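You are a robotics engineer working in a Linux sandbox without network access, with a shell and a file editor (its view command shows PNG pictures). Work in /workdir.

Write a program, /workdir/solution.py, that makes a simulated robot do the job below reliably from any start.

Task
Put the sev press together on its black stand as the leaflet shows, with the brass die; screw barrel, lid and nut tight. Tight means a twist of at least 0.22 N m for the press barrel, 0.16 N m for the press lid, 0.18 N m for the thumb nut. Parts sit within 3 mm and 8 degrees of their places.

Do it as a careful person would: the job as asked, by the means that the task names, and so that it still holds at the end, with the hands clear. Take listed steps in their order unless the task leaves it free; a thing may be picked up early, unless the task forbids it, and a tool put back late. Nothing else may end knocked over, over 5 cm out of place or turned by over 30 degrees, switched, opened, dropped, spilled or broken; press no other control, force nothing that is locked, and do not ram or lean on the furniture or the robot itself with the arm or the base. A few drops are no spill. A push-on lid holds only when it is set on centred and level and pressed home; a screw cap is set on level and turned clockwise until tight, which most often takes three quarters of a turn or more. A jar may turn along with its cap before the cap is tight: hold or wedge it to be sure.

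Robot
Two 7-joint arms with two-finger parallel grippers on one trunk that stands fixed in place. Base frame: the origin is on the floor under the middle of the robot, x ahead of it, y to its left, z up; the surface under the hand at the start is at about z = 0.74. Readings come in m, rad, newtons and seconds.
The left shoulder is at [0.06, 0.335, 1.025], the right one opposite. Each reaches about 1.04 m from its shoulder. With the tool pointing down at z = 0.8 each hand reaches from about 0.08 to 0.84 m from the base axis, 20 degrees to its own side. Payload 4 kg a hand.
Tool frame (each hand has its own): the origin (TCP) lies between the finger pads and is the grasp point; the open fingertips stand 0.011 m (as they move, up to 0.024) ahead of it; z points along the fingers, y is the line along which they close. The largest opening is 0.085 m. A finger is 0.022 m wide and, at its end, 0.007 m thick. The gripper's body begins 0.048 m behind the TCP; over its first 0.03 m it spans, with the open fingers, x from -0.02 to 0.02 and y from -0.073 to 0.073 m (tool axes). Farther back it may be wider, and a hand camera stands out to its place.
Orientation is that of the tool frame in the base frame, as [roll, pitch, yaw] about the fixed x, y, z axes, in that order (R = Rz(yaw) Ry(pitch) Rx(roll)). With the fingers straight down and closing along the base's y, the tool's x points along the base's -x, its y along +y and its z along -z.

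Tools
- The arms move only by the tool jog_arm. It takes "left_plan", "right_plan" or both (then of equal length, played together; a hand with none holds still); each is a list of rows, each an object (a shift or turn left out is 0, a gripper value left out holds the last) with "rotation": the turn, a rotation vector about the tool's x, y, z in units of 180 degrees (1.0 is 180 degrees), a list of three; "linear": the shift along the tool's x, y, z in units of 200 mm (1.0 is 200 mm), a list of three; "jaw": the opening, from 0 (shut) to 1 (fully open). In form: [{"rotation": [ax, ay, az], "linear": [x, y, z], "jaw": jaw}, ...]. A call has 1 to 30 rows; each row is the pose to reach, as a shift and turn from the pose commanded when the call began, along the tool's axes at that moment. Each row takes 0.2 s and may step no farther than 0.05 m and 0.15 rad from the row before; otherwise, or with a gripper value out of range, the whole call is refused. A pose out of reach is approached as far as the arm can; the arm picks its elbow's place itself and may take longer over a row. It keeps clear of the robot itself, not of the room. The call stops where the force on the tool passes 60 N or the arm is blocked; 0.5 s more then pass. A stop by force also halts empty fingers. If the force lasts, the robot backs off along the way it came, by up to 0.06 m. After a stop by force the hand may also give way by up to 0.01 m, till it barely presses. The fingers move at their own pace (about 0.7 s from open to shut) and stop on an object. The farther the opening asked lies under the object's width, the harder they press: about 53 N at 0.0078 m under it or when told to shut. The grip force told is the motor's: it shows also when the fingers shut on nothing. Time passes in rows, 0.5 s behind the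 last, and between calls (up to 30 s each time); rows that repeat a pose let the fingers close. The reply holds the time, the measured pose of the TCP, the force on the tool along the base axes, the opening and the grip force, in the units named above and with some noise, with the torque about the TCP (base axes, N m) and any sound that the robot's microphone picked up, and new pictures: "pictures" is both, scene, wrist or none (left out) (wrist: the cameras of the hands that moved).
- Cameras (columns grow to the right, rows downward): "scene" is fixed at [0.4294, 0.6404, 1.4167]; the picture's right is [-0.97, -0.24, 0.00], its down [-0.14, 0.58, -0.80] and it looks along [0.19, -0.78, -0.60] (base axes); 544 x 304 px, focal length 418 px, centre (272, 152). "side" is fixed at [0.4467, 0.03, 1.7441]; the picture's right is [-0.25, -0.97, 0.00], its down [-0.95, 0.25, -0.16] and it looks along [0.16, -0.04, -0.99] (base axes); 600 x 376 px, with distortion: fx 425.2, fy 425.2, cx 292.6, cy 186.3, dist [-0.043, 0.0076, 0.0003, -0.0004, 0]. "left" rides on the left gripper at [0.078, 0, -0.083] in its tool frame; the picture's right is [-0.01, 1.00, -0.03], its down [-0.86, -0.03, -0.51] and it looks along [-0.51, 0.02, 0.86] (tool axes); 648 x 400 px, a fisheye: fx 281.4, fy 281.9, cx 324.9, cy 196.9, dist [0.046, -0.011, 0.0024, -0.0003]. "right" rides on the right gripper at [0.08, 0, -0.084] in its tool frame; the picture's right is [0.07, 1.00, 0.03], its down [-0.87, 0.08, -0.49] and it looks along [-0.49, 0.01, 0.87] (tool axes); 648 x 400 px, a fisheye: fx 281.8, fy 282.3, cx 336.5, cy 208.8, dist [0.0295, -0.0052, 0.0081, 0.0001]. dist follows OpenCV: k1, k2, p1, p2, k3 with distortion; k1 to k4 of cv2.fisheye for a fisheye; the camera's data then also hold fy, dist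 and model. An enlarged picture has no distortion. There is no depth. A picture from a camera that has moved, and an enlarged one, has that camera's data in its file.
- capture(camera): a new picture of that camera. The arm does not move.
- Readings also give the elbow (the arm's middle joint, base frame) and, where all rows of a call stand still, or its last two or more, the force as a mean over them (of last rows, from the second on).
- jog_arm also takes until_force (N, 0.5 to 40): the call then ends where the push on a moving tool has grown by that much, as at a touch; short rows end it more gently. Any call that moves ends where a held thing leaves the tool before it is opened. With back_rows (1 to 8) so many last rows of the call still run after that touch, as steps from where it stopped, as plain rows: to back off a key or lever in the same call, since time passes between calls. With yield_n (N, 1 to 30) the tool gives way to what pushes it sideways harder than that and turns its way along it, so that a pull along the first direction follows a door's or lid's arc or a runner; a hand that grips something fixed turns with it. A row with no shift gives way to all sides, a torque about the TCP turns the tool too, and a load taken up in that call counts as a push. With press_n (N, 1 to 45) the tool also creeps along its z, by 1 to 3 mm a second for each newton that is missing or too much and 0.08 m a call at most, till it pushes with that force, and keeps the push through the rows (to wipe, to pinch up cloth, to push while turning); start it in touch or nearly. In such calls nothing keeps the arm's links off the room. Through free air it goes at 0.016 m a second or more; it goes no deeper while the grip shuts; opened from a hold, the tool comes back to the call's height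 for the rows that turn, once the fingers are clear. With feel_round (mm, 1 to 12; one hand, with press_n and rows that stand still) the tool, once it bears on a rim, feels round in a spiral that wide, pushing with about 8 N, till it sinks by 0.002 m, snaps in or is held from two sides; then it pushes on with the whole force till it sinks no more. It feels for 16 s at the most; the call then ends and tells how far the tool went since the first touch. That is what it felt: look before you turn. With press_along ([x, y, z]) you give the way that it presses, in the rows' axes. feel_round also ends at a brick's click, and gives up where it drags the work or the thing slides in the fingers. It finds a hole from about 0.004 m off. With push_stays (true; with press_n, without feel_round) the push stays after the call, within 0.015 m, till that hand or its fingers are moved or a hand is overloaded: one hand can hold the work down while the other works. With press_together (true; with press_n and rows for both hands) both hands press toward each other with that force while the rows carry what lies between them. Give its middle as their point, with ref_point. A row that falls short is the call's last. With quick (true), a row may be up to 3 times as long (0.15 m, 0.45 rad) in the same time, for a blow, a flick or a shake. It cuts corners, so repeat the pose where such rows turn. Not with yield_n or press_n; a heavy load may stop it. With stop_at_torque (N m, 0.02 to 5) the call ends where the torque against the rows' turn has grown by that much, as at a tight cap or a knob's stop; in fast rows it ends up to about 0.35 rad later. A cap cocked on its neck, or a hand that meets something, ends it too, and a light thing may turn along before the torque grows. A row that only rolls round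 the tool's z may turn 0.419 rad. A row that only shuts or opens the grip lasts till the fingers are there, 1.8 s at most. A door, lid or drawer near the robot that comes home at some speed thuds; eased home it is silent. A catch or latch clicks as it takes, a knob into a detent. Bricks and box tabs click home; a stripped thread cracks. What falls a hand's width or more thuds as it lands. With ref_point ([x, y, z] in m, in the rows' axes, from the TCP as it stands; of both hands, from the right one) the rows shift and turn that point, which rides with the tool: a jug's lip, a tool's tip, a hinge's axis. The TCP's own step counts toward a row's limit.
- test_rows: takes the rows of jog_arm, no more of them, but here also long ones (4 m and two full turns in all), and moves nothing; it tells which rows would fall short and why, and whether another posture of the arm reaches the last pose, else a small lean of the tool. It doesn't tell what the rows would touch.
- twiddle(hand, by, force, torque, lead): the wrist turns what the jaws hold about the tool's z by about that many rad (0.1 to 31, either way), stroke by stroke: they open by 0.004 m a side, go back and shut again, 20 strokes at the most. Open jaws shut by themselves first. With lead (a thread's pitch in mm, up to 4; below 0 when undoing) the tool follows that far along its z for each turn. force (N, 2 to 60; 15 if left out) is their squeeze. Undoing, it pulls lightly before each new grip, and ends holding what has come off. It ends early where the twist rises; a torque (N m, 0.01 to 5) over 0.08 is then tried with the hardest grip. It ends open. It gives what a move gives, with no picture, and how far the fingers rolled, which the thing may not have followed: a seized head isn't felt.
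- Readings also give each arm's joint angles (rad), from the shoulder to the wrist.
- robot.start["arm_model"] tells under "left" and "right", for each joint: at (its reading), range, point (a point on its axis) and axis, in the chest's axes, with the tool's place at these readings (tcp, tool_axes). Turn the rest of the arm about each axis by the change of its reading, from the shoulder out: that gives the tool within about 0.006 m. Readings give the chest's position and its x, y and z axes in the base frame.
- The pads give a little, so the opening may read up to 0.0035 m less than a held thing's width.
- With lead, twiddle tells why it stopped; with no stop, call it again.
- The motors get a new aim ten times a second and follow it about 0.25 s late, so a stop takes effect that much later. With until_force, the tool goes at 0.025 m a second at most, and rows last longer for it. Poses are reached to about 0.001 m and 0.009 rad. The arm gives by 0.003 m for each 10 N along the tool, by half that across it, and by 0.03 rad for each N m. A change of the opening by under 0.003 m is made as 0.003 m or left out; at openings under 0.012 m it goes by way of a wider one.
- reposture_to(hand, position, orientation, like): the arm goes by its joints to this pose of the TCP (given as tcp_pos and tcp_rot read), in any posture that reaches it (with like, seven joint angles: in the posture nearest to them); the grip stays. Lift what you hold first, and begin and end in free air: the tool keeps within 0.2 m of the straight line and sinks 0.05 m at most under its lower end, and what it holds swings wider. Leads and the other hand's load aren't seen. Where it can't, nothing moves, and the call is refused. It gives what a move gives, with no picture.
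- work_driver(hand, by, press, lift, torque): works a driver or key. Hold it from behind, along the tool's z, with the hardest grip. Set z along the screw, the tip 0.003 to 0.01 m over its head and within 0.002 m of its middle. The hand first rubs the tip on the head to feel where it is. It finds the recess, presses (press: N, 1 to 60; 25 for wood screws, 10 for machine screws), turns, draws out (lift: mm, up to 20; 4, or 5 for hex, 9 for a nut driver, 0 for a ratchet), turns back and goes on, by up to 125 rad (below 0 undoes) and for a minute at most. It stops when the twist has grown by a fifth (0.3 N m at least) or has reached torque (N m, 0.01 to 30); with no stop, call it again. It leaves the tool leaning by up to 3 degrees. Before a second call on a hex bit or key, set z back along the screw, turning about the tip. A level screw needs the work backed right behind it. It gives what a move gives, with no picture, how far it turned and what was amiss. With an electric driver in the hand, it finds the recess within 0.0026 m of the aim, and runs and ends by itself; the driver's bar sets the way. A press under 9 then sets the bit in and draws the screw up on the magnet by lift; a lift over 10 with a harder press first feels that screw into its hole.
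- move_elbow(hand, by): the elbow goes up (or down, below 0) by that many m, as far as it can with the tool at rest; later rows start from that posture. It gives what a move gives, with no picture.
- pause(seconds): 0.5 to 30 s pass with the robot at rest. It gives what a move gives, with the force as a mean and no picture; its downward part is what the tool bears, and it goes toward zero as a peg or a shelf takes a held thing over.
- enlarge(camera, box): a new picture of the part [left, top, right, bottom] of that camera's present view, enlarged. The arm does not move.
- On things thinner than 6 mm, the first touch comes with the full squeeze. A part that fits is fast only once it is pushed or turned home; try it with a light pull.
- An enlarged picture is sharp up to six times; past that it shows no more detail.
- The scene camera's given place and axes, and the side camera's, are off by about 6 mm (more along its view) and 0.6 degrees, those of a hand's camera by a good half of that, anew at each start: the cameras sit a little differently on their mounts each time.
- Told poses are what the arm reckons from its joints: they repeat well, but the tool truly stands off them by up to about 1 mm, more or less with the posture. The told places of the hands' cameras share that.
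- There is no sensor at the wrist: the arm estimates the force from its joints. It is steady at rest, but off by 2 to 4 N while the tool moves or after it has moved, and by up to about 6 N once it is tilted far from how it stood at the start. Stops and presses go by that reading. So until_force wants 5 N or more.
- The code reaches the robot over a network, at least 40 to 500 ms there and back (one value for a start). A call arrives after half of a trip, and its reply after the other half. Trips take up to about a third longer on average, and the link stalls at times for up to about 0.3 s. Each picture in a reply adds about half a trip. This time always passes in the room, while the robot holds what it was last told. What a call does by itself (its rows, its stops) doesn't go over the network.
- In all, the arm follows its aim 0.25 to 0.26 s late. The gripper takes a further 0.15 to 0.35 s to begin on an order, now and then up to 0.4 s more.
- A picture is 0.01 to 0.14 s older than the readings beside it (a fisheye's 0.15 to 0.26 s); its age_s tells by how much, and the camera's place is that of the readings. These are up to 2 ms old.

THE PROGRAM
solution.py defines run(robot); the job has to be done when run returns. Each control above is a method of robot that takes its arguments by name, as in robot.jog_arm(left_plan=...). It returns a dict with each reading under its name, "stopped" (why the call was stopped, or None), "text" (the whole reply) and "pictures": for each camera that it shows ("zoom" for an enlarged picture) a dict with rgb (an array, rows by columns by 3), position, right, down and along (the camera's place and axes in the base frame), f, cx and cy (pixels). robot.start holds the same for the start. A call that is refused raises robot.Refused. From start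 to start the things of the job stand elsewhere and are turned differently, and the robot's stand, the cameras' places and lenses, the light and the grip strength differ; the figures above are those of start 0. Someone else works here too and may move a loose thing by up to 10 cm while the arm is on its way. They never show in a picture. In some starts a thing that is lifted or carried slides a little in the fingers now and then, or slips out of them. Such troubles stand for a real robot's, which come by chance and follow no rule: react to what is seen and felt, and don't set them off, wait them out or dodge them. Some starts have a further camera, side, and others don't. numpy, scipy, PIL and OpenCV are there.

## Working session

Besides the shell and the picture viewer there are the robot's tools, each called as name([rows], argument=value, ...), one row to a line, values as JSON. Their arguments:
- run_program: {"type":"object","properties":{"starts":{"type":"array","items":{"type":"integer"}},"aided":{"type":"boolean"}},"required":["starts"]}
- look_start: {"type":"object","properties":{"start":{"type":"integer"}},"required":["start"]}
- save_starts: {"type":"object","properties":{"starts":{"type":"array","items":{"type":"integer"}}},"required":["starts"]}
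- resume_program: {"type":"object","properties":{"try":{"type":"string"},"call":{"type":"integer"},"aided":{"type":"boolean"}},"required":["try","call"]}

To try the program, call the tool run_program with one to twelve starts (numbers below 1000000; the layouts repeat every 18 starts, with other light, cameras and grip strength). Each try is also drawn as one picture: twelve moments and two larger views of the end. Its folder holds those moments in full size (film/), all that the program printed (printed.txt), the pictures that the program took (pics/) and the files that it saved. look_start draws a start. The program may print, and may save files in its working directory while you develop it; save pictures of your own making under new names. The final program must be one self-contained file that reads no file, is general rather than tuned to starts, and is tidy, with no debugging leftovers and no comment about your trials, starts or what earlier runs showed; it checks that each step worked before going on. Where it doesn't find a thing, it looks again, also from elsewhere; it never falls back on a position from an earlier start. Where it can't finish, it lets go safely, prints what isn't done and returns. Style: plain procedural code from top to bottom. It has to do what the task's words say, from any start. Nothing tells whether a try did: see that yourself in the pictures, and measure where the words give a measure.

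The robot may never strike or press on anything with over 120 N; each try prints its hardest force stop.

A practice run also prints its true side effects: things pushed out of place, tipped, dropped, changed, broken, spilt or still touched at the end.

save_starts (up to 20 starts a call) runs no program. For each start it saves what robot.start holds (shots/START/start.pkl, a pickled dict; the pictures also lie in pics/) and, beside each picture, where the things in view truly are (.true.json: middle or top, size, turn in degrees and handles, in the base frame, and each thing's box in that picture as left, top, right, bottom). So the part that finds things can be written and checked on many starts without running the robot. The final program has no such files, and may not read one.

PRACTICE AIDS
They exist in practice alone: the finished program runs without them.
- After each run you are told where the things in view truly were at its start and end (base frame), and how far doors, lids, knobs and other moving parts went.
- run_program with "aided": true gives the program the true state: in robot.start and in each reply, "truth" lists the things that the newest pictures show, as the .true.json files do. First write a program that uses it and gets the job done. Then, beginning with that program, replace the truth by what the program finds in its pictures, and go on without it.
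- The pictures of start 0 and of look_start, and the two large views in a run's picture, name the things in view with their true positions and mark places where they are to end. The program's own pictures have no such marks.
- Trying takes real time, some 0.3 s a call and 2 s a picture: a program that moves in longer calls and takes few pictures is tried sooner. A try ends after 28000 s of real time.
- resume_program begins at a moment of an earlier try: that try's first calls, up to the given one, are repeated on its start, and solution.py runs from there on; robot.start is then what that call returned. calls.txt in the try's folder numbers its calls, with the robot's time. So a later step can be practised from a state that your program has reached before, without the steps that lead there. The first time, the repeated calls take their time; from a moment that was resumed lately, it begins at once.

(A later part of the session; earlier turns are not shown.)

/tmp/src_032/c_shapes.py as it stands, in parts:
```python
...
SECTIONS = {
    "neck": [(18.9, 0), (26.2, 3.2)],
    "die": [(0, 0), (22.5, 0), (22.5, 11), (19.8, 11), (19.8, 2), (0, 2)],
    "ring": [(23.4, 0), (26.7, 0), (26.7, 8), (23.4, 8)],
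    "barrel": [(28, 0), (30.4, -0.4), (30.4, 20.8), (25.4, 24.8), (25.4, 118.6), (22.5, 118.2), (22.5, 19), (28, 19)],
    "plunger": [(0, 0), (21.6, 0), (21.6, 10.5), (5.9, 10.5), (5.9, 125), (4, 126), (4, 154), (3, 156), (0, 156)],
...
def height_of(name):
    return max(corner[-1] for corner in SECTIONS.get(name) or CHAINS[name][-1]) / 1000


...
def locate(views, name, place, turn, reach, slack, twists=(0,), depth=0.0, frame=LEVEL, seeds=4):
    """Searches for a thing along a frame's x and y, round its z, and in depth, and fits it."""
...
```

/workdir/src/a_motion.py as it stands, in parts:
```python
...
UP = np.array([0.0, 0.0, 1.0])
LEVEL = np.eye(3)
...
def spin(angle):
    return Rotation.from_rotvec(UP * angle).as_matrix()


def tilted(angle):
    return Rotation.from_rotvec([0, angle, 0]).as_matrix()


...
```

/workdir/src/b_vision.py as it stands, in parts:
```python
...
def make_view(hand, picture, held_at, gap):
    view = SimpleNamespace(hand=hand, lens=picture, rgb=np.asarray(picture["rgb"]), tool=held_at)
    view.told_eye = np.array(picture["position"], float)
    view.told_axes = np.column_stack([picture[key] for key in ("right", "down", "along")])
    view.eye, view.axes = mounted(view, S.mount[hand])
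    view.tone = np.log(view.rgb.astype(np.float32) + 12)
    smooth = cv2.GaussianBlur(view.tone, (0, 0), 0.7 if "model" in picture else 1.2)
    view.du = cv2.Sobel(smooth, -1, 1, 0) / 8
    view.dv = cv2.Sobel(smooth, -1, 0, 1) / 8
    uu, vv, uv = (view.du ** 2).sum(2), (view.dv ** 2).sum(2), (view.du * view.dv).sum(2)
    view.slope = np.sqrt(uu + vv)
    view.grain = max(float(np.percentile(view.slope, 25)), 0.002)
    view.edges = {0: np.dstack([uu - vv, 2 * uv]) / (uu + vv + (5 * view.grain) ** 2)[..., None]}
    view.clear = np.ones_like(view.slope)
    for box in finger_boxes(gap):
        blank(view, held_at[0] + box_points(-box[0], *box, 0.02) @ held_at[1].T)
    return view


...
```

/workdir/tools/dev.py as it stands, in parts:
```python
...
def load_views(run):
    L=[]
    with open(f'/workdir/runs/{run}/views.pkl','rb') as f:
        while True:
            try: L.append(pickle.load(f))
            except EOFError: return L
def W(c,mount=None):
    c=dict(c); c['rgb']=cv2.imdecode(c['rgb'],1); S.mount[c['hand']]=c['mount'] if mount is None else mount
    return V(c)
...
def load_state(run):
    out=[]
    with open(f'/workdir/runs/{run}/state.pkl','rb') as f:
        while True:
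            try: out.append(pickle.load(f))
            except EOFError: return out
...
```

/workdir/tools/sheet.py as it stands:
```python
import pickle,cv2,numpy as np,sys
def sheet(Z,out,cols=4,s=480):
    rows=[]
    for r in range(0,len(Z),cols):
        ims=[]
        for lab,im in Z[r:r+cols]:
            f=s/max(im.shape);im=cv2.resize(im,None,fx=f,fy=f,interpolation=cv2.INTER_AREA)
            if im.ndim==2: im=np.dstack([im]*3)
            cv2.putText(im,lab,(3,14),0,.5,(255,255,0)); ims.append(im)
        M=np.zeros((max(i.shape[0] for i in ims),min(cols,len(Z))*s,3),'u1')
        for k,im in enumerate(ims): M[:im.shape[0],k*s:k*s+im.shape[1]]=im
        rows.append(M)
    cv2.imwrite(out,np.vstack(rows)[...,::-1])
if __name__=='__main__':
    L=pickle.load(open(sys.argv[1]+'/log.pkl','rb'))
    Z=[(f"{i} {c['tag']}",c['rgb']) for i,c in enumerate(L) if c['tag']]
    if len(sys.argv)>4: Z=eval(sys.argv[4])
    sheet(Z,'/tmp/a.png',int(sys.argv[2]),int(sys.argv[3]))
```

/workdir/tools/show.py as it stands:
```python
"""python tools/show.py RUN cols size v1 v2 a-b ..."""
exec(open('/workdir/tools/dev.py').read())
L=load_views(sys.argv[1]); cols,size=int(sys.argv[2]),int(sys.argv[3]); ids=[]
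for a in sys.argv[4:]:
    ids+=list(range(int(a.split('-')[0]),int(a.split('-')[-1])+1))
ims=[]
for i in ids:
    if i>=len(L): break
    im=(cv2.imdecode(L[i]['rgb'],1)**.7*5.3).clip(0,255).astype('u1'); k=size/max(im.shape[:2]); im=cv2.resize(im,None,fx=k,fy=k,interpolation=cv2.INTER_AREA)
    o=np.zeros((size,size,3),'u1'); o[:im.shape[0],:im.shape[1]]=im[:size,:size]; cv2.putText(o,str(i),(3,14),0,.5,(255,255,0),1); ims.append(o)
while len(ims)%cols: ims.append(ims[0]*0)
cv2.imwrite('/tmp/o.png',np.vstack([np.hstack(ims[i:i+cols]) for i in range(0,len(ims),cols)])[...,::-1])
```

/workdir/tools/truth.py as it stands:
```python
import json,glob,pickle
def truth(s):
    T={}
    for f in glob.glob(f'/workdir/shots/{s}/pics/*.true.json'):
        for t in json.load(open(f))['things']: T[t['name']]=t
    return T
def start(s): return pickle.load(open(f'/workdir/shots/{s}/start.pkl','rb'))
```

```bash
cd /workdir && sed -n '/^c501/,/^c600/p' runs/032_start2/log.txt | grep -v "straighten\|settle\|change" | cut -c1-140; python tools/show.py 032_start2 5 256 186 187 188 199-202
```

```text
c501 v175 t996    >> ['heard: thud', 'stopped in row 11 (left hand): the held thing left the tool; the commanded pose is now the measured on
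c501 v175 t996 TROUBLE a part has slipped out of the fingers
c506 v175 t1008 ===== buffer real 1262 cpu 208
c508 v176 t1012    true buffer [0.535, -0.115, 0.745] 90 -170
c510 v177 t1014 on press buffer 0.2756 [0.15 0.39 202.9] 0.025 0.0001
c515 v185 t1027 guess buffer 0 [0.5349 -0.1142 0.739] 0.49
c520 v187 t1038 inspect buffer [0.2865 0.5817] 1.571 [0.535 -0.1155 0.746] 1.744
c520 v187 t1038 plan buffer False right 1.378 [0.54 -0.12 0.76 1.74 0.8 0] [0.47 -0.15 0.76 -1.55 -0.8 0] 0.0676
c526 v188 t1048 last look buffer 0.2311 [0.67 -4.59 -0.01]
c526 v188 t1048 TROUBLE the buffer is no longer where it was
c531 v188 t1060 ===== buffer real 1306 cpu 216
c536 v190 t1068 on press buffer 0.2292 [0.69 0.28 194.9] 0.0189 -0
c541 v198 t1083 guess buffer 0 [0.7258 -0.0224 0.7439] 0.4882
c546 v200 t1093 inspect buffer [0.2934 0.4317] 1.571 [0.7322 -0.0203 0.7522] 0.0177
c546 v200 t1093 leaning 0.4352 1.443 [0.7312 -0.0192 0.7569]
c546 v200 t1093 guess buffer 1.571 [0.5364 -0.1166 0.7453] 0.6635
c550 v202 t1104 inspect buffer [0.2911 0.6451] 1.571 [0.5353 -0.1151 0.7461] -1.396
c550 v202 t1104 plan buffer False right 1.337 [0.54 -0.12 0.76 -1.4 -0.7 0] [0.48 -0.14 0.76 2.05 0.87 0] 0.0656
c556 v203 t1113 last look buffer 0.877 [0.51 -2.09 -0.23]
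c562 v203 t1121    >> ['stopped in row 1 (right hand): the held thing left the tool; the commanded pose is now the measured one']
c563 v204 t1121    true buffer [0.535, -0.116, 0.744] 90 -170
c563 v204 t1121   first 0.7649 [-0.85 -0.11 2.65] -0.004 0.0256 0.1
c564 v204 t1121 test right hand would fall short: row 27, 28, 29, 30 (row 27: joint 7 at its end (1 is at the shoulder); short by 0.0 m and 
c565 v204 t1121 test right hand would fall short: row 24, 25, 26, 27, 28, 29, 30 (row 24: joint 7 at its end (1 is at the shoulder); short b
c566 v204 t1121 set down buffer [0.4678 -0.1186 0.7819 -1.145 0.873 0]
c578 v212 t1147 guess buffer 0 [0.4791 -0.1312 0.7388] 0.7652
c581 v213 t1155    true buffer [0.478, -0.131, 0.739] 180 160
c583 v214 t1157 inspect buffer [0.9025 0.2096] 0 [0.4786 -0.1317 0.7399] 0
c583 v214 t1157 plan buffer True left 0.6346 [0.4764 -0.1279 0.7606 -1.037 0.4 0] [0.6747 0.0324 1.036 -0.4558 0.3992 0] 0.0294
c589 v215 t1167 last look buffer 0.7315 [0.0563 0.1345 0.1021]
c593 v216 t1171   first 0.6853 [-0.9278 0.2288 0.9836] -0.0057 0.0244 5.8
c596 v217 t1176    true buffer [0.652, 0.072, 1.015] 180 -167
c596 v217 t1176 aim stud 0.7535 [0.1004 -0.8261 -0.0057]
c599 v219 t1178    true buffer [0.677, 0.029, 1.015] 180 -167
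c599 v219 t1178 load buffer 0.73 0.7279 0.0244 6.3
c599 v219 t1178   mid [0.6772 0.0289 1.017]
c602 v219 t1186 down buffer 0 0.2146 True [-0.6, 0.5, 3.3]
c605 v219 t1190 down buffer 1 0.1978 False [-1.8, -1.1, 4.2]
c609 v220 t1194    true buffer [0.679, 0.031, 0.934] 180 -162
c611 v221 t1196 on press buffer 0.6582 [0.27 0.37 198.7] 0.0083 -0
c613 v222 t1200 last look buffer 0.4444 [-0.0071 -0.568 -0.179]
c620 v223 t1207    true buffer [0.679, 0.03, 0.934] 180 -162
c620 v223 t1207   first 0.3141 [-1.18 0.47 1.6] -0.0046 0.0252 10.4
c623 v224 t1209    true buffer [0.652, 0.073, 1.012] 180 -162
c623 v224 t1209 aim stud 0.7414 [-0.0412 -0.4043 -0.0077]
c626 v226 t1211    true buffer [0.678, 0.03, 1.011] 180 -162
c626 v226 t1211 load buffer 0.6438 0.6338 0.0252 11.2
c626 v226 t1211   mid [0.678 0.0299 1.014]
c631 v226 t1222 down buffer 0 0.1979 False [-1.2, 0.1, 6.0]
c635 v227 t1226    true buffer [0.678, 0.03, 0.934] 180 -162
c637 v228 t1228 on press buffer 0.6823 [-0.28 -0.6 196.7] 0.0041 0.0001
c637 v228 t1228 ===== handle real 1482 cpu 236
c642 v236 t1240 guess handle 0 [0.6673 -0.1289 0.7401] 0.8869
c645 v237 t1248    true handle [0.667, -0.128, 0.741] 0 108
c647 v238 t1251 inspect handle [0.9627 0.6292] 0 [0.6673 -0.1288 0.7408] -2.824
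c647 v238 t1251 plan handle True right 1.129 [0.67 -0.13 0.76 1.89 0.6 0] [0.672 0.0322 1.036 -0.2673 0.6007 0] 0.0277
c652 v239 t1257 last look handle 0.963 [-0.7866 -0.0628 0.0506]
c659 v240 t1264    true handle [0.666, -0.128, 0.741] 0 108
c659 v240 t1264   first 0.9395 [0.343 -0.4774 0.2397] -0.0078 0.0221 50.7
c662 v241 t1270    true handle [0.631, 0.016, 1.017] 0 -15
c662 v241 t1270 aim stud 0.8512 [0.2964 0.2698 -0.0079]
c665 v243 t1272    true handle [0.678, 0.031, 1.017] 0 -15
c665 v243 t1272 load handle 0.9019 0.9012 0.0221 50.2
c665 v243 t1272   mid [0.6782 0.0313 1.016]
c670 v243 t1281 down handle 0 0.2147 False [-0.6, -1.2, 0.7]
c676 v244 t1291    true handle [0.679, 0.03, 0.956] 0 95
c678 v245 t1293 on press handle 0.8368 [0.71 -0.34 215] 0.0222 0.0936
c678 v245 t1293 ===== washer real 1566 cpu 249
c683 v253 t1312 guess washer 0 [0.7354 -0.2951 0.7471] 0.8057
c686 v254 t1322    true washer [0.735, -0.295, 0.747] 0 -39
c688 v255 t1325 rest 0.8884
c688 v255 t1325 inspect washer [0.9699 0.5564] 0 [0.735 -0.2953 0.7473] 0.8815
c688 v255 t1325 plan washer True right 0.3061 [0.7321 -0.2986 0.7671 0.8589 0.4 0] [0.6744 0.0282 1.029 0.5327 0.4 0] 0.0254
c693 v256 t1331 last look washer 0.9043 [-0.7089 0.6244 0.0724]
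c700 v257 t1338   first 0.8288 [-1.3 -0.24 1.49] -0.0004 0.024 26.7
c702 v257 t1342    >> ['heard: thud', 'stopped in row 19 (right hand): the held thing left the tool; the commanded pose is now the measured 
c702 v257 t1342 TROUBLE a part has slipped out of the fingers
c707 v257 t1354 ===== washer real 1616 cpu 256
c709 v258 t1358    true washer [0.68, -0.071, 0.733] 0 51
c711 v259 t1360 on press washer 0.3423 [0.1 -0.77 235.3] 0.0071 -0
c716 v267 t1375 guess washer 0 [0.5886 0.1727 0.7477] 0.2498
c722 v269 t1388 inspect washer [0.1909 0.2127] 0 [0.5762 0.169 0.7332] -0
c722 v269 t1388 leaning 0.4524 1.46 [0.575 0.1745 0.7479]
c722 v269 t1388 guess washer 0 [0.5886 0.1727 0.7477] 0.2498
c722 v269 t1388 guess washer 0 [0.5928 0.1631 0.7329] 0.2117
c726 v271 t1399 inspect washer [0.1902 0.1962] 0 [0.5846 0.1591 0.7331] -0
c726 v271 t1399 leaning 0.3386 1.201 [0.5805 0.1644 0.7448]
c726 v271 t1399 guess washer 0 [0.5926 0.1637 0.7472] 0.2035
c731 v273 t1409 guess washer 0 [0.6418 -0.0299 0.7416] 0.5596
c737 v275 t1425 inspect washer [0.3487 0.6218] 0 [0.6417 -0.03 0.7416] -0.0001
c737 v275 t1425 leaning 0.7157 1.419 [0.643 -0.0432 0.7536]
c737 v275 t1425 snatch washer left 1.663 [0.6364 -0.0429 0.7686 -0.0419 0.6 0] 0.0056 0.042
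c743 v275 t1441   at [-0.063 0.1963 0.1356] False
c744 v275 t1442   gap 0 47.1
c746 v275 t1446 set down washer [0.4534 0.1059 0.7916 0.3013 0.34 1]
c752 v275 t1457    >> ['left hand out of reach, approached as far as the arm can: row 4 (row 4: the arm would meet the other arm; shor']
c753 v275 t1458    >> ['left hand out of reach, approached as far as the arm can: row 1 (row 1: the arm would meet the other arm; shor']
c758 v283 t1472 guess washer 0 [0.5873 0.1715 0.748] 0.2384
c764 v285 t1484 inspect washer [0.1931 0.1991] 0 [0.577 0.169 0.7333] -0
c764 v285 t1484 leaning 0.5066 1.452 [0.5748 0.1764 0.7461]
c764 v285 t1484 guess washer 0 [0.5873 0.1715 0.748] 0.2384
c764 v285 t1484 guess washer 0 [0.5895 0.1627 0.7474] 0.238
c764 v285 t1484 guess washer 0 [0.5923 0.1632 0.7333] 0.201
c768 v287 t1494 rest 0.2228
c768 v287 t1494 inspect washer [0.1909 0.1887] 0 [0.5869 0.1645 0.7473] 2.892
c768 v287 t1494 leaning 0.3321 1.202 [0.5804 0.1641 0.7453]
c773 v289 t1505 guess washer 0 [0.6408 -0.0298 0.7436] 0.5835
c779 v291 t1521 inspect washer [0.5466 0.6316] 0 [0.6418 -0.0309 0.7412] -0
c779 v291 t1521 leaning 0.6945 1.433 [0.6418 -0.0428 0.7535]
c779 v291 t1521 snatch washer right 2.098 [0.6385 -0.0484 0.7681 1.027 0.6 0] 0.0196 0.04
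c783 v291 t1532   at [-0.2784 0.7572 0.5557] False
c784 v291 t1533   gap 0.0043 0
c786 v291 t1538 set down washer [0.48 -0.15 0.78 -1.55 -0.8 0]
c797 v299 t1565 guess washer 0 [0.587 0.1742 0.7468] 0.2387
c803 v301 t1577 inspect washer [0.188 0.2023] 0 [0.5778 0.167 0.7337] -0
c803 v301 t1577 leaning 0.4969 1.447 [0.5746 0.1774 0.745]
c803 v301 t1577 guess washer 0 [0.587 0.1742 0.7468] 0.2387
c803 v301 t1577 guess washer 0 [0.5821 0.1739 0.7326] 0.2013
c807 v303 t1588 inspect washer [0.1894 0.201] 0 [0.5764 0.1699 0.7335] 0
c807 v303 t1588 leaning 0.4347 1.436 [0.5732 0.174 0.7474]
c807 v303 t1588 guess washer 0 [0.8261 0.1109 0.7477] 0.1119
c811 v305 t1596 rest 0.197
c811 v305 t1596 inspect washer [0.2919 0.2713] 0 [0.8303 0.1116 0.7469] 1.641
c811 v305 t1596 leaning 0.5593 1.144 [0.8207 0.1207 0.7441]
c816 v307 t1607 guess washer 0 [0.6414 -0.0298 0.7424] 0.5823
c821 v309 t1617 inspect washer [0.3694 0.6386] 0 [0.6417 -0.0299 0.7403] 0.0001
c821 v309 t1617 leaning 0.6226 0.0924 [0.6409 -0.0308 0.7443]
c828 v311 t1632 guess washer 0 [0.7164 0.0897 0.7401] 0.5158
c832 v313 t1639 inspect washer [0.2767 0.4953] 0 [0.716 0.0913 0.7423] 0.0001
c832 v313 t1639 leaning 0.5832 1.203 [0.7236 0.0927 0.7511]
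c836 v315 t1646 guess washer 0 [0.6567 0.086 0.8041] 0.3024
c842 v317 t1653 inspect washer [0.1408 0.1511] 0 [0.6702 0.0857 0.8039] -0.0003
c842 v317 t1653 leaning 0.3832 1.383 [0.665 0.0831 0.8174]
c846 v319 t1659 guess washer 0 [0.6699 0.0138 0.9284] 0.2229
c850 v321 t1664 rest 0.2752
c850 v321 t1664 inspect washer [0.1782 0.1712] 0 [0.664 0.019 0.9438] 1.399
c850 v321 t1664 leaning 0 0.98 [0.6738 0.0255 0.9406]
c854 v323 t1670 guess washer 0 [0.6998 0.0229 0.9668] 0.2293
c858 v325 t1675 rest 0.2743
c858 v325 t1675 inspect washer [0.15 0.1313] 0 [0.6965 0.0163 0.9795] 1.662
c858 v325 t1675 leaning 0.4774 1.137 [0.7091 0.0294 0.9789]
c864 v333 t1699 guess washer 0 [0.5835 0.1672 0.7331] 0.1802
c870 v335 t1714 inspect washer [0.1893 0.2117] 0 [0.5771 0.1686 0.7333] -0
c870 v335 t1714 leaning 0.4443 1.411 [0.5735 0.1745 0.7487]
c870 v335 t1714 guess washer 0 [0.6752 -0.0643 0.7334] 0.1676
c875 v337 t1724 inspect washer [0.5135 0.9109] 0 [0.6803 -0.0709 0.7333] 0
c875 v337 t1724 plan washer True left 10.65 [0.6767 -0.0735 0.7583 0.6225 0.4 0] [0.6747 0.0324 1.034 -0.4558 0.4001 0] 0.002
c883 v339 t1734 on press handle 0.8111 [0.29 -0.9 216.2] 0.0205 0.0907
c886 v340 t1747 last look washer 0.7136 [0.3094 0.0065 0.0055]
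c892 v340 t1755 TROUBLE the fingers did not close on the washer
c897 v340 t1770 ===== washer real 1959 cpu 336
c900 v341 t1777    true washer [0.682, -0.07, 0.733] 0 51
c902 v342 t1779 on press washer 0.2732 [0.04 -0.84 232.8] 0.0127 -0
c907 v350 t1793 guess washer 0 [0.5875 0.1713 0.7479] 0.2567
c912 v352 t1803 inspect washer [0.1876 0.2116] 0 [0.577 0.1685 0.7335] -0
c912 v352 t1803 leaning 0.4417 1.419 [0.5737 0.1736 0.7469]
c912 v352 t1803 guess washer 0 [0.5875 0.1713 0.7479] 0.2567
c912 v352 t1803 guess washer 0 [0.582 0.174 0.7328] 0.2029
c916 v354 t1813 rest 0.1195
c916 v354 t1813 inspect washer [0.1954 0.1942] 0 [0.578 0.1756 0.7472] 1.686
c916 v354 t1813 leaning 0.4256 1.417 [0.5739 0.1735 0.748]
c916 v354 t1813 guess washer 0 [0.6417 -0.0304 0.7422] 0.5625
c921 v356 t1824 inspect washer [0.5268 0.6194] 0 [0.6406 -0.0305 0.7421] 0.0001
c921 v356 t1824 leaning 0.8124 1.466 [0.6435 -0.0432 0.7515]
c921 v356 t1824 snatch washer left 2.414 [0.64 -0.04 0.77 -3.03 -0.2 0] 0.0045 0.006
c930 v356 t1844   at [0.5609 0.5814 -0.3705] False
c931 v356 t1845   gap 0 43.3
c933 v356 t1849 test left hand would fall short: row 16, 17, 18, 19, 20, 21 (row 16: joint 6 at its end (1 is at the shoulder); short by 0.0
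c934 v356 t1849 test left hand would fall short: row 16, 17, 18, 19, 20, 21 (row 16: joint 6 at its end (1 is at the shoulder); short by 0.0
c935 v356 t1849 test left hand would fall short: row 16, 17 (row 16: joint 6 at its end (1 is at the shoulder); short by 0.004 m and 0.052 r
c936 v356 t1849 test left hand would fall short: row 15, 16, 17, 18, 19, 29, 30 (row 15: joint 6 at its end (1 is at the shoulder); short by
c937 v356 t1849 set down washer [0.4526 0.1324 0.7868 -0.0987 -0.04 -1]
c950 v364 t1880 guess washer 0 [0.726 -0.0224 0.7428] 0.6024
c955 v366 t1891 rest 0.2097
c955 v366 t1891 inspect washer [0.4097 0.5929] 0 [0.7262 -0.0233 0.7455] 1.461
c955 v366 t1891 leaning 0.7731 1.44 [0.7377 -0.0174 0.7487]
c955 v366 t1891 snatch washer right 2.696 [0.74 -0.03 0.76 1.66 0.8 0] 0.0051 0.049
c960 v366 t1904   at [1.1 -1.27 2.63] False
c961 v366 t1905   gap 0 41.4
c963 v366 t1910 set down washer [0.49 -0.14 0.8 1.65 0.72 1]
c974 v374 t1937 guess washer 0 [0.6837 -0.0755 0.7461] 0.4523
c979 v376 t1949 inspect washer [0.5279 0.9165] 0 [0.6823 -0.0711 0.7323] -0
c979 v376 t1949 plan washer True right 11.69 [0.6792 -0.0743 0.7583 0.8002 0.4 0] [0.6744 0.0282 1.036 0.5327 0.4 0] 0.002
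c985 v378 t1955 on press handle 0.8284 [0.4 -0.5 215.1] 0.0057 0.0939
c987 v379 t1965 last look washer 0.7536 [-1.45 0.86 0.03]
c994 v380 t1973    true washer [0.682, -0.07, 0.733] 0 50
c994 v380 t1973   first 0.8332 [0.6373 -0.3885 -0.08] -0.0021 0.0199 0.6
c997 v381 t1978 aim stud 0.8457 [0.2049 -0.4836 0.0002]
c1000 v383 t1979 load washer 0.0818 0.1825 0.0196 0
c1000 v383 t1979 TROUBLE the washer does not show in the fingers
c1001 v383 t1979 set down washer [0.48 -0.14 0.78 1.65 0.4 0]
c1013 v383 t2008 ===== washer real 2152 cpu 372
c1017 v385 t2014 on press washer 0.3451 [0.37 -0.94 231.7] 0.0194 0
c1022 v393 t2028 guess washer 0 [0.83 0.1483 0.7473] 0.1631
c1028 v395 t2041 rest 0.0794
c1028 v395 t2041 inspect washer [0.1968 0.1864] 0 [0.8259 0.1533 0.7475] 1.569
c1028 v395 t2041 leaning 0.5162 1.495 [0.8362 0.1588 0.7481]
c1028 v395 t2041 guess washer 0 [0.5822 0.1753 0.7333] 0.1854
c1032 v397 t2051 rest 0.2029
c1032 v397 t2051 inspect washer [0.1882 0.1848] 0 [0.5844 0.1658 0.7467] 2.577
c1032 v397 t2051 leaning 0.4368 1.432 [0.5732 0.176 0.7466]
c1032 v397 t2051 guess washer 0 [0.6976 -0.0513 0.7332] 0.1479
c1037 v399 t2062 inspect washer [0.113 0.1248] 0 [0.6958 -0.0498 0.7332] 0
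c1037 v399 t2062 leaning 0.7851 1.435 [0.7018 -0.0395 0.7461]
c1041 v399 t2071 end real 2211 cpu 389
```

View /tmp/o.png

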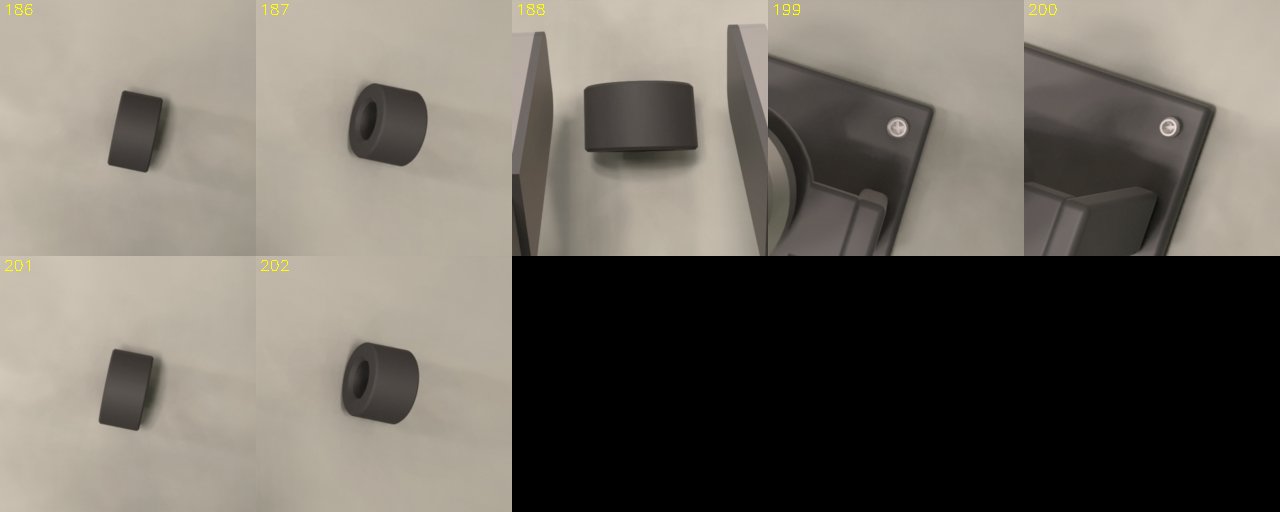

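```bash
cd /workdir && cat > /tmp/t20.py <<'EOF'
exec(open('/workdir/tools/dev.py').read())
import re,collections
name=sys.argv[1]; D=[]
for run in [r for r in __import__('os').listdir('runs') if r.startswith('032')]:
    L=load_views(run); ST=load_state(run); seen=set()
    for l in open(f'/workdir/runs/{run}/log.txt'):
        m=re.match(r'c\d+ v(\d+) t\d+ inspect '+name+r' \[(.*?)\] (\S+) \[(.*?)\] (\S+)',l)
        m2=re.match(r'c\d+ v(\d+) t\d+ on press '+name+r' (\S+) \[(.*?)\]',l)
        if not(m or m2): continue
        i=int((m or m2)[1]); t=L[i]['truth'].get(name) or L[i-1]['truth'].get(name)
        if m: mid=np.array(m[4].split(),float); turn=spin(float(m[5]))@tilted(float(m[3])); kind='edge' if float(m[3]) else 'flat'
        else: mid=L[i]['axis'][L[i]['hand']]+np.array(m2[3].split(),float)/1e3+UP*height_of(name)/2; turn=LEVEL; kind='press'
        true=bool(t and np.linalg.norm(t['centre']-mid)<.008); key=kind,*np.round(mid/.01)
        if key not in seen and (true or m2 or name=='buffer'): D.append((kind+('' if true else '-FALSE'),[L[i-1],L[i]],mid,turn))
        seen.add(key)
src=open('/workdir/src/b_vision.py').read()
for sm,sec in eval(sys.argv[2]):
    exec(src.replace('else 1.2)','else %s)'%sm)); SECTIONS[name]=sec or SECTIONS[name]; R=collections.defaultdict(list)
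    for kind,cs,mid,turn in D:
        f=locate([W(c) for c in cs],name,mid-turn[:,2]*height_of(name)/2,turn,.004,[.003,.003,.002,.01,.01,.05],seeds=2); R[kind].append(round(f.score*100))
    print(sm,sec,*[f'{k} {sorted(v)}' for k,v in sorted(R.items())],sep='\n   ')
EOF
python /tmp/t20.py buffer "[(1.2,0),(1.2,[(6.6,0.5),(12.9,0.4),(12.9,13.6),(6.6,13.5)]),(1.2,[(7,0.3),(12.9,0.4),(12.9,13.6),(7,13.7)]),(2,0)]"; python /tmp/t20.py nut "[(1.2,0),(2,0),(3,0),(2,[(4.3,0.8),(13.8,0.7),(13.8,11.3),(5.3,12),(4.3,11.2)]),(2,[(5,0.2),(13.8,0.6),(13.8,11.4),(5,11.8)])]"
```

```text
1.2
   0
   edge [58]
   edge-FALSE [43]
   flat [78, 85, 87, 88, 89, 90, 91, 93]
   press [65, 69, 70, 74, 79]
   press-FALSE [23, 26, 27]
1.2
   [(6.6, 0.5), (12.9, 0.4), (12.9, 13.6), (6.6, 13.5)]
   edge [80]
   edge-FALSE [40]
   flat [79, 87, 88, 88, 89, 89, 94, 94]
   press [67, 72, 72, 74, 79]
   press-FALSE [28, 33, 33]
1.2
   [(7, 0.3), (12.9, 0.4), (12.9, 13.6), (7, 13.7)]
   edge [79]
   edge-FALSE [40]
   flat [78, 79, 84, 85, 85, 86, 86, 87]
   press [59, 60, 62, 68, 77]
   press-FALSE [20, 24, 24]
2
   0
   edge [79]
   edge-FALSE [43]
   flat [89, 89, 90, 90, 92, 92, 92, 93]
   press [69, 70, 71, 77, 80]
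   press-FALSE [25, 26, 27]
1.2
   0
   flat [44, 67, 75, 77, 78, 78, 79, 79, 81, 82, 83]
   press [61, 62, 64, 65, 67, 68, 68]
   press-FALSE [27, 33, 34]
2
   0
   flat [59, 78, 82, 84, 84, 85, 85, 87, 87, 87, 89]
   press [69, 70, 71, 71, 72, 74, 75]
   press-FALSE [32, 38, 39]
3
   0
   flat [67, 82, 87, 87, 88, 88, 88, 89, 90, 90, 91]
   press [70, 75, 76, 77, 77, 78, 81]
   press-FALSE [34, 41, 45]
2
   [(4.3, 0.8), (13.8, 0.7), (13.8, 11.3), (5.3, 12), (4.3, 11.2)]
   flat [66, 82, 84, 84, 84, 84, 85, 86, 87, 88, 89]
   press [64, 64, 65, 67, 67, 70, 70]
   press-FALSE [29, 35, 37]
2
   [(5, 0.2), (13.8, 0.6), (13.8, 11.4), (5, 11.8)]
   flat [62, 76, 80, 83, 83, 83, 84, 85, 85, 86, 87]
   press [68, 70, 70, 71, 72, 75, 77]
   press-FALSE [26, 34, 36]
```

```bash
cd /workdir && cat > /tmp/t21.py <<'EOF'
import pickle,numpy as np
np.set_printoptions(precision=3,suppress=True,linewidth=200)
st=pickle.load(open('/workdir/shots/2/start.pkl','rb'))
for k,v in st['arm_model']['right'].items(): print(k,np.array(v).tolist())
M=[]
with open('/workdir/runs/033_start2/moves.pkl','rb') as f:
    while True:
        try: M.append(pickle.load(f))
        except EOFError: break
print([m[5] for m in M if m[1]=='test_rows'][:1])
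EOF
python /tmp/t21.py
```

```text
at [-0.36111, 0.5606, -1.05889, 1.40674, 0.48642, 1.45037, 2.45341]
range [[-3.05433, 3.05433], [-2.19911, 2.19911], [-3.05433, 3.05433], [0.03491, 2.53073], [-3.05433, 3.05433], [-2.04204, 2.04204], [-3.05433, 3.05433]]
point [[0.06, -0.33, -0.1284], [0.0581, -0.335, 0.0], [0.1605, -0.3805, 0.1782], [0.2619, -0.4154, 0.3593], [0.4186, -0.2797, 0.3375], [0.4999, -0.2129, 0.325], [0.5, -0.2127, 0.1575]]
axis [[0.0, 0.0, 1.0], [0.3532, 0.9355, 0.0], [-0.4975, 0.1878, -0.8469], [-0.5177, 0.7191, 0.4636], [-0.768, -0.6294, 0.1186], [-0.634, 0.7734, -0.0007], [-0.0016, -0.0004, 1.0]]
slides [False, False, False, False, False, False, False]
tcp [0.5002, -0.2126, 0.0155]
tool_axes [[-1.0, 0.0015, -0.0015], [0.0015, 1.0, 0.0004], [0.0016, 0.0004, -1.0]]
[{'stopped': None, 'text': 'every row is in reach', 'every row is in reach': ''}]
```

```bash
cd /workdir && cat > /tmp/t21.py <<'EOF'
import pickle,numpy as np,sys
from scipy.spatial.transform import Rotation as Ro
np.set_printoptions(precision=3,suppress=True,linewidth=200)
run=sys.argv[1]
st=pickle.load(open('/workdir/shots/2/start.pkl','rb')); chest=np.array(st['chest position'])
M=[]
with open(f'/workdir/runs/{run}/moves.pkl','rb') as f:
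    while True:
        try: M.append(pickle.load(f))
        except EOFError: break
def fk(h,q):
    m=st['arm_model'][h]; R=np.eye(3); t=chest.copy(); P=[];A=[]
    Rs=Ro.from_rotvec(np.array(m['axis'])*(np.array(q)-m['at'])[:,None]).as_matrix()
    for p,a,r in zip(np.array(m['point']),np.array(m['axis']),Rs):
        P.append(t+R@p);A.append(R@a); t=t+R@(p-r@p); R=R@r
    return t+R@m['tcp'],R@np.array(m['tool_axes']).T,np.array(P),np.array(A)
def sim(h,q,goals,Wt=np.ones(7)):
    q=np.array(q)
    for gp,gR in goals:
        for it in range(6):
            p,R,P,A=fk(h,q); e=np.r_[gp-p,Ro.from_matrix(gR@R.T).as_rotvec()]/max(4-it,1)
            J=np.vstack([np.cross(A,p-P).T,A.T])
            q=q+Wt*(J.T@np.linalg.solve((J*Wt)@J.T+1e-4*np.eye(6),e))
    return q
def cases():
  for n,name,k,b,aim,r in M:
    if name!='jog_arm' or r['stopped'] or 'out of reach' in r['text']: continue
    for h in('left','right'):
        rows=k.get(h+'_plan')
        if not rows or len(rows)<4: continue
        p,R=aim[h]; goals=[(p+R@np.array(x.get('linear',[0,0,0]))*.2,R@Ro.from_rotvec(np.array(x.get('rotation',[0,0,0]))*np.pi).as_matrix()) for x in rows]
        if abs(np.array(b[h])-r[h+'_joint angles']).max()>.3: yield n,h,np.array(b[h]),goals,np.array(r[h+'_joint angles']),r
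if __name__=='__main__':
  for n,h,q0,goals,q1,r in list(cases())[:24]:
    q=sim(h,q0,goals); print(n,h[0],len(goals),'elbow0',fk(h,q0)[2][3],'true',np.array(r[h+'_elbow']),'pred',fk(h,q)[2][3],'q',q1.round(1))
EOF
python /tmp/t21.py 033_start2
```

```text
709 r 6 elbow0 [ 0.073 -0.322  1.445] true [ 0.11  -0.178  1.414] pred [ 0.109 -0.176  1.413] q [ 1.3  0.4  0.8  1.6 -0.1  0.9 -0.5]
710 l 8 elbow0 [0.091 0.391 1.44 ] true [0.327 0.338 1.35 ] pred [0.327 0.339 1.35 ] q [-0.   0.7 -0.8  1.1  0.7  1.2 -0.7]
710 r 8 elbow0 [ 0.11  -0.178  1.414] true [ 0.26  -0.218  1.378] pred [ 0.26  -0.217  1.377] q [ 0.5  0.6  0.7  1.3 -0.4  1.   0.1]
711 l 6 elbow0 [0.326 0.338 1.35 ] true [0.28  0.445 1.365] pred [0.279 0.444 1.365] q [-0.4  0.6 -0.8  1.3  0.6  1.1 -0.4]
711 r 6 elbow0 [ 0.26  -0.218  1.378] true [ 0.265 -0.129  1.332] pred [ 0.266 -0.13   1.333] q [ 0.8  0.7  0.7  1.  -0.4  1.2 -0.3]
712 l 7 elbow0 [0.28  0.444 1.365] true [0.178 0.359 1.428] pred [0.177 0.358 1.428] q [-0.2  0.3 -0.9  1.7  0.6  1.  -1. ]
712 r 7 elbow0 [ 0.265 -0.129  1.332] true [ 0.092 -0.292  1.443] pred [ 0.092 -0.291  1.443] q [ 1.   0.1  0.8  1.9 -0.   0.8 -0.2]
713 l 10 elbow0 [0.178 0.358 1.428] true [0.068 0.351 1.445] pred [0.069 0.354 1.445] q [-0.8  0.1 -0.9  1.8  0.1  1.  -0.1]
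714 r 11 elbow0 [ 0.092 -0.292  1.443] true [ 0.216 -0.198  1.393] pred [ 0.215 -0.199  1.393] q [ 0.7  0.5  0.6  1.4 -0.4  0.8  0.3]
716 r 9 elbow0 [ 0.216 -0.198  1.393] true [ 0.095 -0.292  1.442] pred [ 0.095 -0.292  1.442] q [ 1.   0.1  0.6  1.9 -0.2  0.7  0.2]
720 r 18 elbow0 [ 0.095 -0.293  1.443] true [ 0.355 -0.203  1.296] pred [ 0.356 -0.207  1.297] q [ 0.4  0.9  0.1  1.6 -0.8  0.3  1. ]
734 r 18 elbow0 [ 0.35  -0.204  1.302] true [ 0.351 -0.362  1.327] pred [ 0.349 -0.348  1.33 ] q [-0.1  0.8 -0.3  1.9 -0.6  0.5  2.1]
738 r 4 elbow0 [ 0.348 -0.364  1.33 ] true [ 0.246 -0.345  1.402] pred [ 0.247 -0.347  1.401] q [-0.1  0.5 -0.2  1.8 -0.5  0.9  1.8]
739 r 6 elbow0 [ 0.246 -0.345  1.402] true [ 0.14  -0.298  1.437] pred [ 0.146 -0.309  1.436] q [ 0.4  0.2  0.2  2.  -0.3  0.8  0.9]
740 r 6 elbow0 [ 0.14  -0.298  1.437] true [ 0.122 -0.275  1.437] pred [ 0.127 -0.285  1.438] q [ 0.8  0.2  0.4  1.9 -0.1  1.   0.1]
742 r 8 elbow0 [ 0.122 -0.276  1.438] true [ 0.146 -0.206  1.417] pred [ 0.145 -0.204  1.417] q [ 1.   0.4  0.3  1.7 -0.1  1.  -0.2]
744 r 11 elbow0 [ 0.146 -0.206  1.417] true [ 0.289 -0.178  1.343] pred [ 0.29  -0.179  1.344] q [ 0.6  0.7  0.2  1.8 -0.3  0.7  0.2]
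755 r 10 elbow0 [ 0.29  -0.179  1.343] true [ 0.124 -0.285  1.438] pred [ 0.124 -0.283  1.438] q [ 0.7  0.2  0.3  1.9 -0.1  1.   0.1]
757 r 8 elbow0 [ 0.124 -0.285  1.438] true [ 0.152 -0.214  1.419] pred [ 0.153 -0.216  1.419] q [ 0.9  0.4  0.3  1.7 -0.1  1.  -0.2]
759 r 11 elbow0 [ 0.152 -0.215  1.419] true [ 0.284 -0.198  1.355] pred [ 0.285 -0.198  1.355] q [ 0.6  0.7  0.2  1.9 -0.2  0.5  0.2]
771 r 9 elbow0 [ 0.259 -0.209  1.375] true [ 0.126 -0.288  1.438] pred [ 0.126 -0.287  1.438] q [ 0.6  0.2  0.2  1.9 -0.1  1.   0.1]
773 r 8 elbow0 [ 0.126 -0.289  1.438] true [ 0.157 -0.219  1.419] pred [ 0.158 -0.221  1.419] q [ 0.9  0.4  0.2  1.7 -0.   1.  -0.3]
775 r 11 elbow0 [ 0.157 -0.219  1.419] true [ 0.283 -0.219  1.364] pred [ 0.282 -0.216  1.364] q [ 0.5  0.6  0.1  2.  -0.1  0.3  0.2]
790 r 9 elbow0 [ 0.255 -0.228  1.383] true [ 0.129 -0.294  1.438] pred [ 0.129 -0.293  1.438] q [ 0.6  0.2  0.1  1.9 -0.   1.   0. ]
```

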